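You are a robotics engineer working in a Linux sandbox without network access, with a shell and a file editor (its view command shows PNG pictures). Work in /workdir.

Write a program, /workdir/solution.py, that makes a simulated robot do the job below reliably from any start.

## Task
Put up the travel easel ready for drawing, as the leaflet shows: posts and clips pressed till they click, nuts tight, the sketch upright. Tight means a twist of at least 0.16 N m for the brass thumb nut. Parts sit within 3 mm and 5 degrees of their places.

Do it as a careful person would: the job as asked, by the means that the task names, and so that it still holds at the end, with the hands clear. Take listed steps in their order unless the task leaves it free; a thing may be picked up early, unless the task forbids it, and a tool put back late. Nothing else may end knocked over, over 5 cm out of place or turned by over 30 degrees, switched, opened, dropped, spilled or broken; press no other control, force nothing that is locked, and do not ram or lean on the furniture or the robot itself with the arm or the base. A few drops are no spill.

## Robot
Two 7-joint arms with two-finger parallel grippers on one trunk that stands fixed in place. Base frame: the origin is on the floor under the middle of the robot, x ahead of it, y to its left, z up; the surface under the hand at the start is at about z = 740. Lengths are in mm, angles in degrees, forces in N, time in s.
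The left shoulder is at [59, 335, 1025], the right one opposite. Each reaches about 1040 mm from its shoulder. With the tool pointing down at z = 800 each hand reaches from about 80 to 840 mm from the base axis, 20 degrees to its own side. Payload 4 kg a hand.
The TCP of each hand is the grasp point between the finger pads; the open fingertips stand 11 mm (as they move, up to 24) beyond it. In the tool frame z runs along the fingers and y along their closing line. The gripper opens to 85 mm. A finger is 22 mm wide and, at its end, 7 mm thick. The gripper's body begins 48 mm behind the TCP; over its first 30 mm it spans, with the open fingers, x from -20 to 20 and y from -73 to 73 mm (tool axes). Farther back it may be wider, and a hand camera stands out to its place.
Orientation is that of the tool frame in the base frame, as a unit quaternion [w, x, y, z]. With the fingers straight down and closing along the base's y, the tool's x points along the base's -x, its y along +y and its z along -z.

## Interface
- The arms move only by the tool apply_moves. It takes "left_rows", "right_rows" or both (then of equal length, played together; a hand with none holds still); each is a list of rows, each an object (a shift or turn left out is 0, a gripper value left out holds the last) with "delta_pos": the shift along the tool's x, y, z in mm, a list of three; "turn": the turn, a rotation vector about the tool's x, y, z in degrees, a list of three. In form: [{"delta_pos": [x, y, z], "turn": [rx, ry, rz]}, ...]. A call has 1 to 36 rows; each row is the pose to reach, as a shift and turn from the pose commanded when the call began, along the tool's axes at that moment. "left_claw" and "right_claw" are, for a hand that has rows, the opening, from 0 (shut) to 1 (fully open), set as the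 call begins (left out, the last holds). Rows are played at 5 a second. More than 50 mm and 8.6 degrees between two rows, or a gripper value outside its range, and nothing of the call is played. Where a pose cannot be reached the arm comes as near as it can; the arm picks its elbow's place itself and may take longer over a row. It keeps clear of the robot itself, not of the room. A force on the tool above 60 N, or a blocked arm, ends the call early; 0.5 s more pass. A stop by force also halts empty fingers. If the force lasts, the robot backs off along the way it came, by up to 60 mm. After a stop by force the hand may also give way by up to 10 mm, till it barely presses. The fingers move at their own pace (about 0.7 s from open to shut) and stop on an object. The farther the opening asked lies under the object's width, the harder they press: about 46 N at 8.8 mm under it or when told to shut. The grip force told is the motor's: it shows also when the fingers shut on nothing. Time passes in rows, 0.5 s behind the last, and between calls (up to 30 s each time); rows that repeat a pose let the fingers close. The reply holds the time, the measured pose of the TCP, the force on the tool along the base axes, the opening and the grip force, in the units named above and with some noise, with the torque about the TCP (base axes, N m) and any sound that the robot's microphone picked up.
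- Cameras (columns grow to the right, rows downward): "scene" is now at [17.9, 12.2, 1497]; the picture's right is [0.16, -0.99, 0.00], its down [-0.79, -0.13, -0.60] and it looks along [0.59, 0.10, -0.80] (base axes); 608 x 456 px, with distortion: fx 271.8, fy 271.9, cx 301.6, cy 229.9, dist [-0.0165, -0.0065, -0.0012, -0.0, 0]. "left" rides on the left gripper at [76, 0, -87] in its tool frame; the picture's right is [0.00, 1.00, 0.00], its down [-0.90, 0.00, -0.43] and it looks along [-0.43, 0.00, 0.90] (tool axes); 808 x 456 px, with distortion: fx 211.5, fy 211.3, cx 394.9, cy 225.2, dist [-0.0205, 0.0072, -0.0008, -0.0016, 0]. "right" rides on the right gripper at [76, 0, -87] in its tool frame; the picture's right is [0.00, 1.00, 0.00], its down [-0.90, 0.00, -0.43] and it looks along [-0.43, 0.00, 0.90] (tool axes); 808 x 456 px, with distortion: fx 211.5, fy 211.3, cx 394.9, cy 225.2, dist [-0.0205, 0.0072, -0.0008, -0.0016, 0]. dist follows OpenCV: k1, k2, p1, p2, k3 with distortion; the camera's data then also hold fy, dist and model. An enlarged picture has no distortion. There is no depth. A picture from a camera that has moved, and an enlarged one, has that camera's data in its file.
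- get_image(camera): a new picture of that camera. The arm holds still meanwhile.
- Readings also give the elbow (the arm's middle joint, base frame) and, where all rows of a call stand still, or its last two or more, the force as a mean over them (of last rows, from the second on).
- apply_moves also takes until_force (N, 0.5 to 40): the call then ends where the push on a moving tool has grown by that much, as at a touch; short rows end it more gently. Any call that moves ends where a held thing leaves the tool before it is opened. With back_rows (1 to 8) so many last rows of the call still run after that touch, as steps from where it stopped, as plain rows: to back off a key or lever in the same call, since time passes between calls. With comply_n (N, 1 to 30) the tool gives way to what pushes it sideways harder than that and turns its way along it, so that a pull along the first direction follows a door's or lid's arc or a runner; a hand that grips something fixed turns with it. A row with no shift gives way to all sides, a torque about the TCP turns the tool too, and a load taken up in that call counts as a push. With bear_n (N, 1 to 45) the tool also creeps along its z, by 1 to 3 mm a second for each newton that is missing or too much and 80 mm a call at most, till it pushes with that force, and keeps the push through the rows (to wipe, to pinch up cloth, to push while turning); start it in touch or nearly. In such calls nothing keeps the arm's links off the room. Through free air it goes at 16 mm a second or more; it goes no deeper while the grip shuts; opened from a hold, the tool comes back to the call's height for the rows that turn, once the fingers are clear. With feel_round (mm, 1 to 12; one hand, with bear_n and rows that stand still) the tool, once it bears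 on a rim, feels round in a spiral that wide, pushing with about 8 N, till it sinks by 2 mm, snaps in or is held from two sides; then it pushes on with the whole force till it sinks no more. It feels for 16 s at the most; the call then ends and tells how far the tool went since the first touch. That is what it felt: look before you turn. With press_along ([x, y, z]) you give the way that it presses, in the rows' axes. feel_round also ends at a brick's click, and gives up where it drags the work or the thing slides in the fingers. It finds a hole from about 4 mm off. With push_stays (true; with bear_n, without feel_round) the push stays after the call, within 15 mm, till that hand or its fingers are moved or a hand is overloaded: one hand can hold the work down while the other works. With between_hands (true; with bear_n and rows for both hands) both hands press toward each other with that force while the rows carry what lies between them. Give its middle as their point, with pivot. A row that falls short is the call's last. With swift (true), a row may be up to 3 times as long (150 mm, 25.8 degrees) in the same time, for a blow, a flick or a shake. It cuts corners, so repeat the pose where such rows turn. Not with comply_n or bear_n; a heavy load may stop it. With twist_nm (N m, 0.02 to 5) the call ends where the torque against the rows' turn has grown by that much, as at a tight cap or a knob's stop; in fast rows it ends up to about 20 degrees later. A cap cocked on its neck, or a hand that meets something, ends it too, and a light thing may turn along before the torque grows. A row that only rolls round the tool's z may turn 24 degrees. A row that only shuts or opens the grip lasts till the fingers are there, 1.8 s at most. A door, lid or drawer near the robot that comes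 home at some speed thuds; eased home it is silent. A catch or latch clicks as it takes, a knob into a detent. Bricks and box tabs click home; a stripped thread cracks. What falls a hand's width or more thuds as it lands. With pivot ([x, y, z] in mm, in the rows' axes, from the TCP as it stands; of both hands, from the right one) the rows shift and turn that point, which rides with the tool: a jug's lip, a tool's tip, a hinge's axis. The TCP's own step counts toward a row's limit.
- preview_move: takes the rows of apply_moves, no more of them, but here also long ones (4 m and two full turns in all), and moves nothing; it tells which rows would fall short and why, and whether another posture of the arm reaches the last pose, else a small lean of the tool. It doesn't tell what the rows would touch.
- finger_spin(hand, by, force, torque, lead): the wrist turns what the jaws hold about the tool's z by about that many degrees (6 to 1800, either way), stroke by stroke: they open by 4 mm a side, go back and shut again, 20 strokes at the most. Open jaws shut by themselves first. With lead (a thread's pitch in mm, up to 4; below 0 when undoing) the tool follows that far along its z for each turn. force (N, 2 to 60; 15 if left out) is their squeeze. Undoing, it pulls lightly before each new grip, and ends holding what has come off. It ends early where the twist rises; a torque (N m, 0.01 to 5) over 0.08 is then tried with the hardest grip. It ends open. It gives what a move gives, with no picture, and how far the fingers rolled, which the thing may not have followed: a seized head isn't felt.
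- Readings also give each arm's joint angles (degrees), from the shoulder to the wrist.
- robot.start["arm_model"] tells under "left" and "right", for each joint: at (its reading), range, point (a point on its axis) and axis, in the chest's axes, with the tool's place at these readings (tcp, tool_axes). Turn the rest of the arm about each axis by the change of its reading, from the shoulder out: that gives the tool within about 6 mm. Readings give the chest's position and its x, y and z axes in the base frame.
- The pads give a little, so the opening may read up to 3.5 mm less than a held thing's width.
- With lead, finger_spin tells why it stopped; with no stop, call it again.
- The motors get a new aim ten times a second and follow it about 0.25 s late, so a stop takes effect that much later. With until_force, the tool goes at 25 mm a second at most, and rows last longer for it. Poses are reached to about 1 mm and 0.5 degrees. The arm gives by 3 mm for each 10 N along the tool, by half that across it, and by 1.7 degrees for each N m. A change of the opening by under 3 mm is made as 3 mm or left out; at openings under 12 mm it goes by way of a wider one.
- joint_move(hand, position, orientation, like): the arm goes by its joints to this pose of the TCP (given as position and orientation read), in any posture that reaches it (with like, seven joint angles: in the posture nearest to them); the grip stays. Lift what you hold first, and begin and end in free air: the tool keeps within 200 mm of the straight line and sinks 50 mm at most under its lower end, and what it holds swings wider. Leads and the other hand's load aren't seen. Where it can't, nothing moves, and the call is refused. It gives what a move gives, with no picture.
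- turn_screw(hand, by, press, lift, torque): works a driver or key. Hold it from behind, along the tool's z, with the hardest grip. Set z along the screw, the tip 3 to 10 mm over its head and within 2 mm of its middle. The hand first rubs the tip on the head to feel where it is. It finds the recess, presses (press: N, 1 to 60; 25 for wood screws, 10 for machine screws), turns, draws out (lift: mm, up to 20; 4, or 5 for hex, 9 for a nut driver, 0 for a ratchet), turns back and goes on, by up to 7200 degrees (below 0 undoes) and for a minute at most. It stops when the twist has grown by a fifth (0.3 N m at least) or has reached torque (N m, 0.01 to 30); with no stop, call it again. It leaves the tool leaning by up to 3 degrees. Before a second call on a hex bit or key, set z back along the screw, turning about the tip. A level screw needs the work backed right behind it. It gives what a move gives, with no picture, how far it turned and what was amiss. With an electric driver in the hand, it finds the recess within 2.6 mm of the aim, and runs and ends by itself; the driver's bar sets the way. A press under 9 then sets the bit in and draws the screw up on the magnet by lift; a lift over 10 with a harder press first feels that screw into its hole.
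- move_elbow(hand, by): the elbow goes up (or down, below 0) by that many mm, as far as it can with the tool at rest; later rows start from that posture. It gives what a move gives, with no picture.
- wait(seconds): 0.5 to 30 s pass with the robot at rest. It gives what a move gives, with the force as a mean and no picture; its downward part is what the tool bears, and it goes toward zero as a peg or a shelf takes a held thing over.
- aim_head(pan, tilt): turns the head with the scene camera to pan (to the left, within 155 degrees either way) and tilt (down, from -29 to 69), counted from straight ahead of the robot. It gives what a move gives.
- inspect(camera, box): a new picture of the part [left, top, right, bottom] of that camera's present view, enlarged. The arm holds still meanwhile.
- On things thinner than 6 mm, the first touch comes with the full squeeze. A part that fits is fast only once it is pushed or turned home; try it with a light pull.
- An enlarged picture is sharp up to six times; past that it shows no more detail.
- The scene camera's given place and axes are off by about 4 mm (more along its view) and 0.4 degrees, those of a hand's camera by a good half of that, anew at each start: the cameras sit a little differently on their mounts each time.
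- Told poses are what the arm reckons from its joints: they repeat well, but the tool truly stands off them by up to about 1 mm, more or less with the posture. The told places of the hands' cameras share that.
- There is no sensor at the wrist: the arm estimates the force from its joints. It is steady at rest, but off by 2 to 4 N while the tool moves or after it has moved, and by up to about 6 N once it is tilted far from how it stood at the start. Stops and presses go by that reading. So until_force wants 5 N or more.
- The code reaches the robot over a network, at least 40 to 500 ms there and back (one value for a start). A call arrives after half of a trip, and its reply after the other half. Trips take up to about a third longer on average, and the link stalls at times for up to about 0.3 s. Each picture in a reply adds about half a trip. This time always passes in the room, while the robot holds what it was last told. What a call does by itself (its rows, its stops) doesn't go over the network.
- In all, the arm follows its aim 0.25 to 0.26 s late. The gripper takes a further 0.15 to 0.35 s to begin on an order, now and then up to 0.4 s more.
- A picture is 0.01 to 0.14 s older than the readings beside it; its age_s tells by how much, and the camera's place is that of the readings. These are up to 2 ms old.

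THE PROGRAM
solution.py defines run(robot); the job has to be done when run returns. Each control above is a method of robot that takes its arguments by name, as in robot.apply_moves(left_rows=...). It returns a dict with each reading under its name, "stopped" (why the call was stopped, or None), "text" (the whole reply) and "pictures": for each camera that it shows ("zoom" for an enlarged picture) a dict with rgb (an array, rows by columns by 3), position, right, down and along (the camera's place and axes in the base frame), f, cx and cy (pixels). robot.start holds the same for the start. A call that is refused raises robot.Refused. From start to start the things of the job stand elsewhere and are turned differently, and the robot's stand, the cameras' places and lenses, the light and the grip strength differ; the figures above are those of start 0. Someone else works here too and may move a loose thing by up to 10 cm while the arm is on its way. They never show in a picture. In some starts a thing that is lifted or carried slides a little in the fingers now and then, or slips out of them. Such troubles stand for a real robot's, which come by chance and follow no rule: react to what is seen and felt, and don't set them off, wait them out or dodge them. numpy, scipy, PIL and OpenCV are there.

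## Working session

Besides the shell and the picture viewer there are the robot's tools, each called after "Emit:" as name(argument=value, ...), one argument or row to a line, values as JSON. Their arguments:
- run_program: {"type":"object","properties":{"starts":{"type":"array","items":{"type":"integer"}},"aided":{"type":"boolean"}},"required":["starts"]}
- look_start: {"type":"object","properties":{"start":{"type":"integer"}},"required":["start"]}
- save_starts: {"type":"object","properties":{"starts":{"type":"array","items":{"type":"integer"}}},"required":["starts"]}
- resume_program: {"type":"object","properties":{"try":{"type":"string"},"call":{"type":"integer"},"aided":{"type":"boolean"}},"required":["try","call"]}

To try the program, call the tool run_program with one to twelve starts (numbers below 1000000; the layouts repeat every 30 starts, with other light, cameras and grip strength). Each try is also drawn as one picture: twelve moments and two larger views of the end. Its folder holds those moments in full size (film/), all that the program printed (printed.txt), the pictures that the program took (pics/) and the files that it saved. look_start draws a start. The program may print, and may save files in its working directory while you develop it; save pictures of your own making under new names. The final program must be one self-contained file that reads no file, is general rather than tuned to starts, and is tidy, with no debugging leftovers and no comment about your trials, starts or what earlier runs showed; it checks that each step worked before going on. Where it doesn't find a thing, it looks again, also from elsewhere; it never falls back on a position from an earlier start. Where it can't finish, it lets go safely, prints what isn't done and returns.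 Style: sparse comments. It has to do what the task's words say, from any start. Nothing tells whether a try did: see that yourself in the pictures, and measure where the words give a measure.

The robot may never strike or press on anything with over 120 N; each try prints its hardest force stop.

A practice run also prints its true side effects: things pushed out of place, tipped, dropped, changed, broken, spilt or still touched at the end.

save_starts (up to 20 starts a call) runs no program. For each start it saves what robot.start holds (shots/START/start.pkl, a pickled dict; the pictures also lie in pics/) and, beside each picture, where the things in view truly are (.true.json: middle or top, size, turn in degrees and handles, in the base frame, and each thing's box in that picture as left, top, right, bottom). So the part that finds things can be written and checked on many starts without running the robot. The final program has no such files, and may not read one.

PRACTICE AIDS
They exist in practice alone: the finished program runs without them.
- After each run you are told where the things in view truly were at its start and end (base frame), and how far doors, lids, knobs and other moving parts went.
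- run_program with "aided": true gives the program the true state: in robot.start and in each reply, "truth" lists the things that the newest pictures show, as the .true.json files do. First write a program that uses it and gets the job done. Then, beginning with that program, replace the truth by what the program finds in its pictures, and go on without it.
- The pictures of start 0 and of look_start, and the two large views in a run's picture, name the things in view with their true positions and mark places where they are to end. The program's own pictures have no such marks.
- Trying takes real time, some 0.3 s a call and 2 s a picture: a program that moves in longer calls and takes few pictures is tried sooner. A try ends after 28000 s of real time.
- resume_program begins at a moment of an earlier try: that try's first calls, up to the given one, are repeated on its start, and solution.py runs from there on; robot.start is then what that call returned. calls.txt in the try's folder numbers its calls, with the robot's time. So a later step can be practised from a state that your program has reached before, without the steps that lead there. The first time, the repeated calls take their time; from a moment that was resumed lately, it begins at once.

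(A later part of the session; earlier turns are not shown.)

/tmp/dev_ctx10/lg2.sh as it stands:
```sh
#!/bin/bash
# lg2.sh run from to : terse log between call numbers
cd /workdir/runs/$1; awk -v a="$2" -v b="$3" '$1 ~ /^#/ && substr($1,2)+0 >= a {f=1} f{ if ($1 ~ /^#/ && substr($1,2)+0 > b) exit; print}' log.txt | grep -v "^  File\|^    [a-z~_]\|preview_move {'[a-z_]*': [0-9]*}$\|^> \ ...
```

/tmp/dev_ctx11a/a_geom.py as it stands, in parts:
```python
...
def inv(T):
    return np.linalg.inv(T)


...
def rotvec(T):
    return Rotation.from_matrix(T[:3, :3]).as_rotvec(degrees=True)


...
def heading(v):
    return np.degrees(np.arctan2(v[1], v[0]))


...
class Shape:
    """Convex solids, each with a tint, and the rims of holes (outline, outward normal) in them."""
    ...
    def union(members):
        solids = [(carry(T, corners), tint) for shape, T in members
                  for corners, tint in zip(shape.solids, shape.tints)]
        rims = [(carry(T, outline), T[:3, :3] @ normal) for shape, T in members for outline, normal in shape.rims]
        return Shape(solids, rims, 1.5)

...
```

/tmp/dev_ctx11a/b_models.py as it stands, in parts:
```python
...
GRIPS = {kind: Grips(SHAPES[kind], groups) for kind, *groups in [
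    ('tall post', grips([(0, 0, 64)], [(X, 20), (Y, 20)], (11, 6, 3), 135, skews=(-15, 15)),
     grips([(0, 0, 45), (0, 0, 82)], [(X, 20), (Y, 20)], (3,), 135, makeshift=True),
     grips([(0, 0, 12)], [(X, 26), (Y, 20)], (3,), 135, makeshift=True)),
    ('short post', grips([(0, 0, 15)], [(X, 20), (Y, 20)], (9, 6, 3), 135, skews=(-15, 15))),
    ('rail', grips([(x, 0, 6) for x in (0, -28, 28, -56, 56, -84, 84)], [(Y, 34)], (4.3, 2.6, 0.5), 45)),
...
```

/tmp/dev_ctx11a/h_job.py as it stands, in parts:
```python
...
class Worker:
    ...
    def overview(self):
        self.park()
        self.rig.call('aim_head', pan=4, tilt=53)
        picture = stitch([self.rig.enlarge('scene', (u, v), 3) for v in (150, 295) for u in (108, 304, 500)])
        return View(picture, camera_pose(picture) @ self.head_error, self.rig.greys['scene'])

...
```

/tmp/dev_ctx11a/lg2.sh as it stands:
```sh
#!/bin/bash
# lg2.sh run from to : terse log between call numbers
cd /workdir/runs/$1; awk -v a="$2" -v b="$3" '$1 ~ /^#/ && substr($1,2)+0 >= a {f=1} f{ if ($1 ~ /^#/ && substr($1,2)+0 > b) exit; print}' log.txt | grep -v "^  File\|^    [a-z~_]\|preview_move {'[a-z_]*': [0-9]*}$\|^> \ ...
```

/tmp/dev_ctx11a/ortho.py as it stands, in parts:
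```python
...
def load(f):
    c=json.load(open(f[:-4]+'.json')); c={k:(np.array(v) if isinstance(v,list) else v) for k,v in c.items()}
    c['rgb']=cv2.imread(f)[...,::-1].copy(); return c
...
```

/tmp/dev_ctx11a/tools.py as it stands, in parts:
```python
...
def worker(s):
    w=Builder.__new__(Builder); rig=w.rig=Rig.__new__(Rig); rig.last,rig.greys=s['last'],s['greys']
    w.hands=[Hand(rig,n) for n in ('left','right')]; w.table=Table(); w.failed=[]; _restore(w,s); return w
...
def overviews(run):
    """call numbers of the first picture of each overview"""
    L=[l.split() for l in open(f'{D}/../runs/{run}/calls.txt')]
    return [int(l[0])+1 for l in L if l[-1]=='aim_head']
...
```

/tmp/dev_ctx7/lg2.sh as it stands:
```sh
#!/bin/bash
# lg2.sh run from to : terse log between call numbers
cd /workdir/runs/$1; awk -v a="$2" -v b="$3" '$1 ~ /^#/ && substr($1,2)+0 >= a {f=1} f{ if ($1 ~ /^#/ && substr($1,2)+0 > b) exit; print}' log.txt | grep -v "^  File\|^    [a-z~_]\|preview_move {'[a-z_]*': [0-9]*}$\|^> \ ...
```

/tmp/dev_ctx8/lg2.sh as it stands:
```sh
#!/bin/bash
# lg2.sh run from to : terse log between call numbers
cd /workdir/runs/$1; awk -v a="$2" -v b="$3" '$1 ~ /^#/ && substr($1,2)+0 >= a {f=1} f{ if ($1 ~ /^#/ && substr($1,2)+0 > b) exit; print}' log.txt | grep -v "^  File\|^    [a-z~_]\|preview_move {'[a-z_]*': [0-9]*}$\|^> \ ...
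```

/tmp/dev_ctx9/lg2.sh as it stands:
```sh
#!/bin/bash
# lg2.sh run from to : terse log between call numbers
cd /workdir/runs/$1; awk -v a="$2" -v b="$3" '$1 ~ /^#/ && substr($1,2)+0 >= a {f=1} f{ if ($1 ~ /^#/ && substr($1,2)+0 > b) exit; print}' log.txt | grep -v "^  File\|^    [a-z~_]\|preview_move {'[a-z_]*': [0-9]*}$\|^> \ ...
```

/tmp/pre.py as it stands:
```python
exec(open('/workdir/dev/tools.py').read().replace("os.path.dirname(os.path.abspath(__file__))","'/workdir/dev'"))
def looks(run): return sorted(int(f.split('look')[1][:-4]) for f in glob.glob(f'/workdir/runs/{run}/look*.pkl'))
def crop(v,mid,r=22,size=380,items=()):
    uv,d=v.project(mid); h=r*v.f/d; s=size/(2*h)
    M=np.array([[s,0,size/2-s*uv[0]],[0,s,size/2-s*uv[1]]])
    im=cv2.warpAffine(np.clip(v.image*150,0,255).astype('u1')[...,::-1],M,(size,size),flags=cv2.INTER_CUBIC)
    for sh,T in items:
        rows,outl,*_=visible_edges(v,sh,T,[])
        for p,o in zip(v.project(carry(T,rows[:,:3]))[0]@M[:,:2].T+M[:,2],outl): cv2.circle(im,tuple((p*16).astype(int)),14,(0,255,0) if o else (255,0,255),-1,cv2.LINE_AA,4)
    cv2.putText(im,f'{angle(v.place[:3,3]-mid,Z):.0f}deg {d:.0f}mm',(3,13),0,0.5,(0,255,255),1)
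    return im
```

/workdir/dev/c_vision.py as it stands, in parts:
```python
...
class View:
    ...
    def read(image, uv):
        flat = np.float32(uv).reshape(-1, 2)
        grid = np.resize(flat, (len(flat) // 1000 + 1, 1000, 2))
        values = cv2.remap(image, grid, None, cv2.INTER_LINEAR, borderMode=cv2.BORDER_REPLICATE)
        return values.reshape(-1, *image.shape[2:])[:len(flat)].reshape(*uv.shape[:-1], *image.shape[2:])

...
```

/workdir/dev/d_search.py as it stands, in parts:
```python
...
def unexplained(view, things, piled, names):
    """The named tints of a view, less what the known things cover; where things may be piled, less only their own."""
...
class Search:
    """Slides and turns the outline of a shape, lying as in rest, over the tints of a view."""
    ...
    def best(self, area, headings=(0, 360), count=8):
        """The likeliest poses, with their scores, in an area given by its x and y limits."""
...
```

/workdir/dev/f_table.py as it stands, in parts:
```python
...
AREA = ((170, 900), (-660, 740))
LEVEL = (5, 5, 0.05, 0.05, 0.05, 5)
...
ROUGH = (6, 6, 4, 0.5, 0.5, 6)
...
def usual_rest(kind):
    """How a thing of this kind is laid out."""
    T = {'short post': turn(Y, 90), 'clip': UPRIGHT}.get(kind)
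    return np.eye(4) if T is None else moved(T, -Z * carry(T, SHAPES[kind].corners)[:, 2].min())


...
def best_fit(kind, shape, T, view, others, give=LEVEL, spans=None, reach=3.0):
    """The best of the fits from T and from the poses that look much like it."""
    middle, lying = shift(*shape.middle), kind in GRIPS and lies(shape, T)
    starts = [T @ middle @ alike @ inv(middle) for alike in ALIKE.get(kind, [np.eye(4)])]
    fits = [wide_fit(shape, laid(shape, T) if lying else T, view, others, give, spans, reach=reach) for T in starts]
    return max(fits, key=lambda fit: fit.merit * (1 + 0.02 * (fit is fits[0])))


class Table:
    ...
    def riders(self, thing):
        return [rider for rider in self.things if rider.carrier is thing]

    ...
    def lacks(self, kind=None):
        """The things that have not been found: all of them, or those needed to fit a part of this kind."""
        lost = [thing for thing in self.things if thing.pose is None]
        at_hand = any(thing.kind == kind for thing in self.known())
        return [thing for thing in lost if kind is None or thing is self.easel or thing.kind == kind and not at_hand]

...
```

View /tmp/a.png

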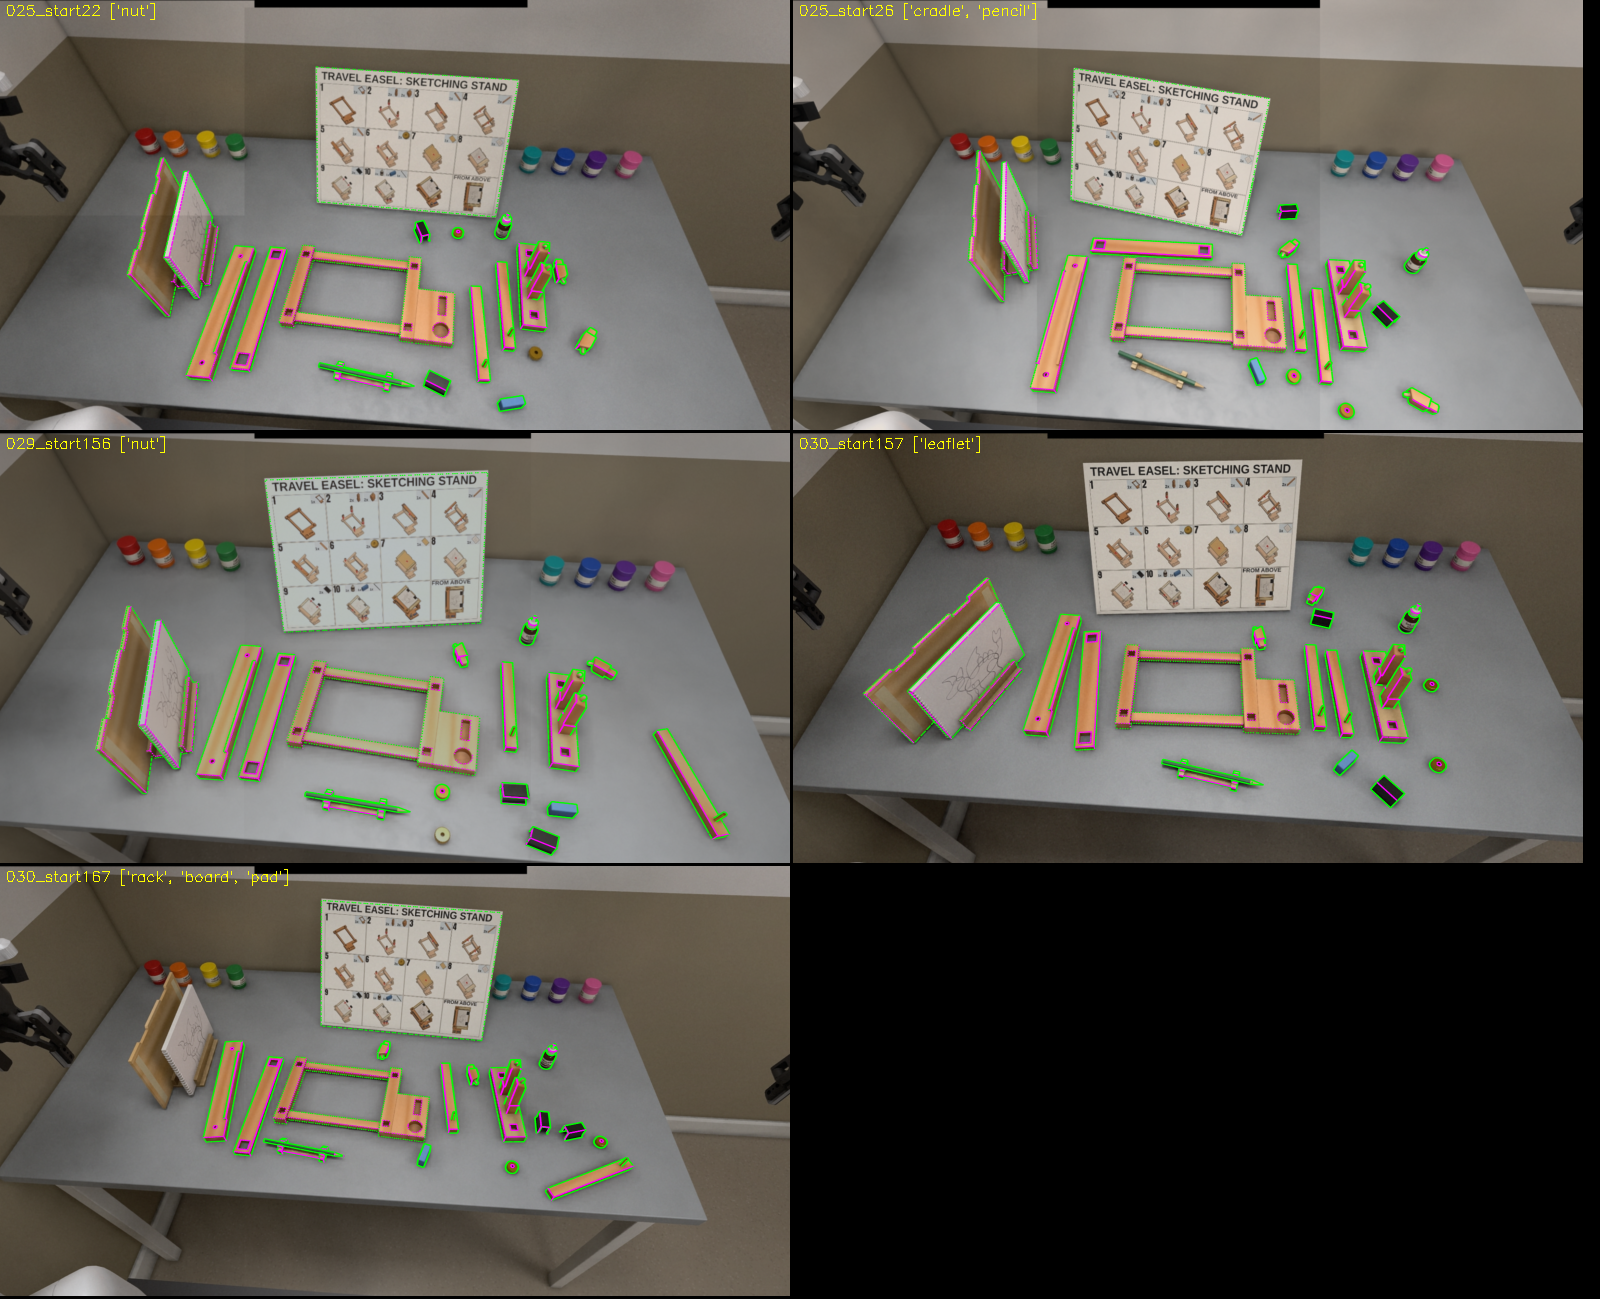

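```bash
cd /workdir/dev; cat > /tmp/x.py <<'E'
exec(open('/tmp/pre.py').read())
for run,kind in (('025_start22','nut'),('025_start26','cradle'),('029_start156','nut'),('030_start157','leaflet'),('030_start167','rack')):
    s=pickle.load(open(f'/workdir/runs/{run}/state0.pkl','rb'))
    for corr in (0,1):
        w=worker(s); v=overview(run,overviews(run)[0])
        if not corr: v.place=v.place@inv(s['head'])
        t=[t for t in w.table.lacks() if t.kind==kind][0]; riders=w.table.riders(t); shape=t.shape
        if riders: shape=Shape.union([(shape,np.eye(4))]+[(r.shape,r.slot) for r in riders])
        others=w.table.others(t); tints=unexplained(v,others,False,{*shape.tints,'clutter'}-{None})
        found=Search(v,tints,shape,usual_rest(kind)).best(AREA,(-130,-50) if kind=='leaflet' else (0,360))
        print(run,kind,'corr',corr,'head',s['head'][:3,3].round(1),rotvec(s['head']).round(2),'last',t.last is not None)
        for score,T in found[:3]:
            f=best_fit(kind,shape,T,v,others,LEVEL if kind in GRIPS else ROUGH,None,3+shape.radius/40)
            print(f'   {score:.2f}',T[:2,3].round(),round(heading(T[:3,0])),f'-> sup {f.support:.2f} tint {f.tint:.2f}',f.change.round(1))
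E
python /tmp/x.py; ./lg2.sh 025_start26 1 45 120 | grep -v "^#" | head; ./lg2.sh 025_start22 1 45 120 | head -40 | cut -c1-70 | tr '\n' ';'
```

```text
025_start22 nut corr 0 head [  0.3   1.7 -10.2] [-0.12  0.25 -0.04] last False
   0.72 [ 325. -243.] -114 -> sup 0.93 tint 0.71 [ 0.   0.4 -0.  -0.  -0.   0.2]
   0.43 [863. 565.] -80 -> sup 0.52 tint 1.00 [ 0.2  3.1 -0.  -0.   0.  -0.3]
   0.41 [853. 530.] -170 -> sup 0.46 tint 0.99 [ 1.3  4.3 -0.   0.   0.  -0.2]
025_start22 nut corr 1 head [  0.3   1.7 -10.2] [-0.12  0.25 -0.04] last False
   0.72 [ 319. -251.] -159 -> sup 0.97 tint 0.71 [-0.  -0.2 -0.   0.  -0.   0. ]
   0.42 [859. 562.] -92 -> sup 0.51 tint 1.00 [-0.4  3.  -0.  -0.  -0.   0.4]
   0.41 [845. 525.] 151 -> sup 0.46 tint 0.99 [ 1.4  3.7 -0.  -0.   0.  -0. ]
025_start26 cradle corr 0 head [-1.7 -1.6 -2.3] [0.18 0.08 0.16] last False
   0.63 [268.  61.] 72 -> sup 0.81 tint 0.75 [-0.2 -0.6 -0.1  0.  -0.1 -0.5]
   0.27 [ 920. -301.] 134 -> sup 0.07 tint 0.65 [ 0.6 -1.2  0.8  0.   0.   1.2]
   0.27 [ 913. -366.] 127 -> sup 0.08 tint 0.56 [-0.3  1.2  0.7 -0.  -0.   0.5]
025_start26 cradle corr 1 head [-1.7 -1.6 -2.3] [0.18 0.08 0.16] last False
   0.69 [271.  63.] -109 -> sup 0.88 tint 0.69 [ 0.2  0.7 -0.  -0.   0.   0.4]
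   0.28 [ 922. -370.] 130 -> sup 0.07 tint 0.59 [ 1.5  1.6 -0.5  0.  -0.   1.3]
   0.27 [ 927. -303.] 134 -> sup 0.07 tint 0.65 [ 0.8 -0.3  0.4  0.  -0.   0.7]
029_start156 nut corr 0 head [-4.  -3.1  2. ] [ 0.04 -0.1  -0.17] last False
   0.70 [328.  10.] -75 -> sup 0.00 tint 0.70 [0. 0. 0. 0. 0. 0.]
   0.70 [328.   4.] -97 -> sup 0.00 tint 0.70 [0. 0. 0. 0. 0. 0.]
   0.70 [321.  -7.] 84 -> sup 0.00 tint 0.70 [0. 0. 0. 0. 0. 0.]
029_start156 nut corr 1 head [-4.  -3.1  2. ] [ 0.04 -0.1  -0.17] last False
   0.70 [333.  15.] 0 -> sup 0.00 tint 0.70 [0. 0. 0. 0. 0. 0.]
   0.70 [332.   8.] -13 -> sup 0.00 tint 0.70 [0. 0. 0. 0. 0. 0.]
   0.70 [320. -11.] 78 -> sup 0.00 tint 0.70 [0. 0. 0. 0. 0. 0.]
030_start157 leaflet corr 0 head [2.  0.8 3.2] [-0.43 -0.17  0.27] last False
   0.48 [710.  46.] -91 -> sup 0.44 tint 0.67 [-6.4  6.7  0.   0.1  0.2  6.2]
   0.44 [784.  36.] -78 -> sup 0.13 tint 0.67 [-1.4 -2.7 -2.7 -0.1  0.  -1.2]
   0.43 [618.   8.] -86 -> sup 0.25 tint 0.59 [ 3.2  0.9 -0.4  0.1  0.   2.3]
030_start157 leaflet corr 1 head [2.  0.8 3.2] [-0.43 -0.17  0.27] last False
   0.63 [730.  30.] -84 -> sup 1.00 tint 0.69 [ 7.3 -0.1  5.1 -0.1  0.1 -0.3]
   0.44 [664.  -4.] -73 -> sup 0.16 tint 0.61 [-1.6 -1.3 -0.5 -0.2 -0.1 -0.8]
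   0.42 [622.   8.] -86 -> sup 0.24 tint 0.56 [ 6.2  0.4 -1.2  0.1  0.   1.5]
030_start167 rack corr 0 head [-0.9  2.  -6. ] [-0.24  0.09  0.1 ] last False
   0.58 [658. 556.] 5 -> sup 0.79 tint 0.75 [-0.7  3.9 -1.   0.   0.1  0.7]
   0.50 [257. -47.] 86 -> sup 0.09 tint 0.71 [ 1.1 -2.5  0.4 -0.1  0.1  1.4]
   0.50 [259. -14.] 86 -> sup 0.06 tint 0.72 [-1.1  3.5 -0.2  0.   0.   0.5]
030_start167 rack corr 1 head [-0.9  2.  -6. ] [-0.24  0.09  0.1 ] last False
   0.58 [654. 556.] 5 -> sup 0.79 tint 0.75 [-0.5  1.1 -1.1  0.   0.   0.4]
   0.50 [257.  -9.] 90 -> sup 0.05 tint 0.74 [-2.6  1.8 -1.1  0.  -0.1  0.1]
   0.49 [ 254. -103.] 88 -> sup 0.10 tint 0.70 [-2.4  2.1 -0.7  0.  -0.   1.8]
> send_home right
> send_home left
> send_home right
> send_home left
> send_home right
#4 {L21, claw: 1.0} p[424.2,507.0,1036.4] F[2.1,-1.4,1.3] w85.3 g0.1;#5 {L6, claw: 1.0} p[400.0,570.4,1029.8] F[-0.6,-0.5,-0.3] w85.3 g0.1;> send_home right;#7 {R21, claw: 1.0} p[418.9,-510.5,1027.2] F[0.5,0.8,-0.6] w85.3 g0.0;#8 {R6, claw: 1.0} p[400.0,-569.3,1029.8] F[0.4,2.3,0.0] w85.3 g0.1;#9 aim_head {pan: 4, tilt: 53};#17 {L19, claw: 1.0} p[398.4,16.6,965.6] F[0.9,-0.5,0.0] w85.3 g0.0;#20 {L12, claw: 1.0} p[453.3,395.1,1018.6] F[1.7,-0.9,0.3] w85.3 g0.1;#23 {L19, claw: 1.0} p[399.4,-255.1,1011.1] F[1.0,1.1,1.4] w85.3 g0.1;> send_home left;#26 {L21, claw: 1.0} p[449.1,363.7,1023.3] F[1.0,-0.6,0.2] w85.3 g0.1;#27 {L2} p[451.2,362.6,1025.0] F[0.4,-1.4,-0.3] w85.3 g0.1;#28 {L8, claw: 1.0} p[399.8,570.1,1029.4] F[0.8,-0.6,0.0] w85.3 g0.0;#30 {R21, claw: 1.0} p[426.3,-47.4,990.8] F[0.7,1.7,2.0] w85.3 g0.0;#31 {R11, claw: 1.0} p[388.5,279.2,966.2] F[-1.1,0.5,1.4] w85.3 g0.1;> send_home right;#34 {R21, claw: 1.0} p[477.8,-325.4,1011.0] F[0.8,2.2,0.4] w85.3 g0.1;#35 {R2} p[475.2,-324.5,1011.1] F[0.9,1.0,0.3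] w85.3 g0.1;#36 {R11, claw: 1.0} p[399.4,-570.1,1029.7] F[-1.0,0.9,0.7] w85.3 g0.2;#38 {L21, claw: 1.0} p[246.4,42.1,986.3] F[-0.3,-1.3,0.8] w85.3 g0.0;#39 {L9, claw: 1.0} p[173.5,-163.7,964.8] F[-1.3,-0.8,-0.1] w85.3 g0.0;#42 {L21, claw: 1.0} p[697.6,440.2,961.0] F[-0.3,-1.8,0.6] w85.3 g0.1;#43 {L6, claw: 1.0} p[802.8,559.6,959.5] F[0.8,-1.6,-0.1] w85.3 g0.1;
```

```bash
cd /workdir; ls; ls dev; wc -l dev/[a-j]_*.py; ls runs | tail -30; df -h /workdir | tail -1
```

```text
dev
pics
runs
shots
solution.py
start0
a_geom.py
alike.py
b_models.py
build.py
c_vision.py
checks.py
clips.py
d_search.py
dry.py
dry30.py
e_robot.py
ed.py
f_table.py
g_plan.py
h_job.py
i_steps.py
k1.py
lab.py
lg.sh
lg2.sh
m1.py
m2.py
m3.py
m4.py
m5.py
m6.py
margin.py
mc.py
mem.py
metro.py
mont.py
ortho.py
p1.py
p2.py
p3.py
plib.py
probe_lib.py
s1.py
sabotage.py
slips.py
t1.py
t2.py
t3.py
t4.py
t5.py
t6.py
t7.py
t8.py
t9.py
tools.py
truth.py
ver.py
z_trace.py
   240 dev/a_geom.py
   240 dev/b_models.py
   256 dev/c_vision.py
    77 dev/d_search.py
   195 dev/e_robot.py
   265 dev/f_table.py
   156 dev/g_plan.py
   329 dev/h_job.py
   261 dev/i_steps.py
  2019 total
027_start33
027_start34
028_start115
028_start120
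028_start121
028_start122
028_start123
028_start124
028_start125
028_start126
029_start145
029_start150
029_start151
029_start152
029_start153
029_start154
029_start155
029_start156
030_start157
030_start158
030_start159
030_start160
030_start161
030_start162
030_start163
030_start164
030_start165
030_start166
030_start167
030_start168
/dev/vda        252G  5.8G   76G   8% /
```

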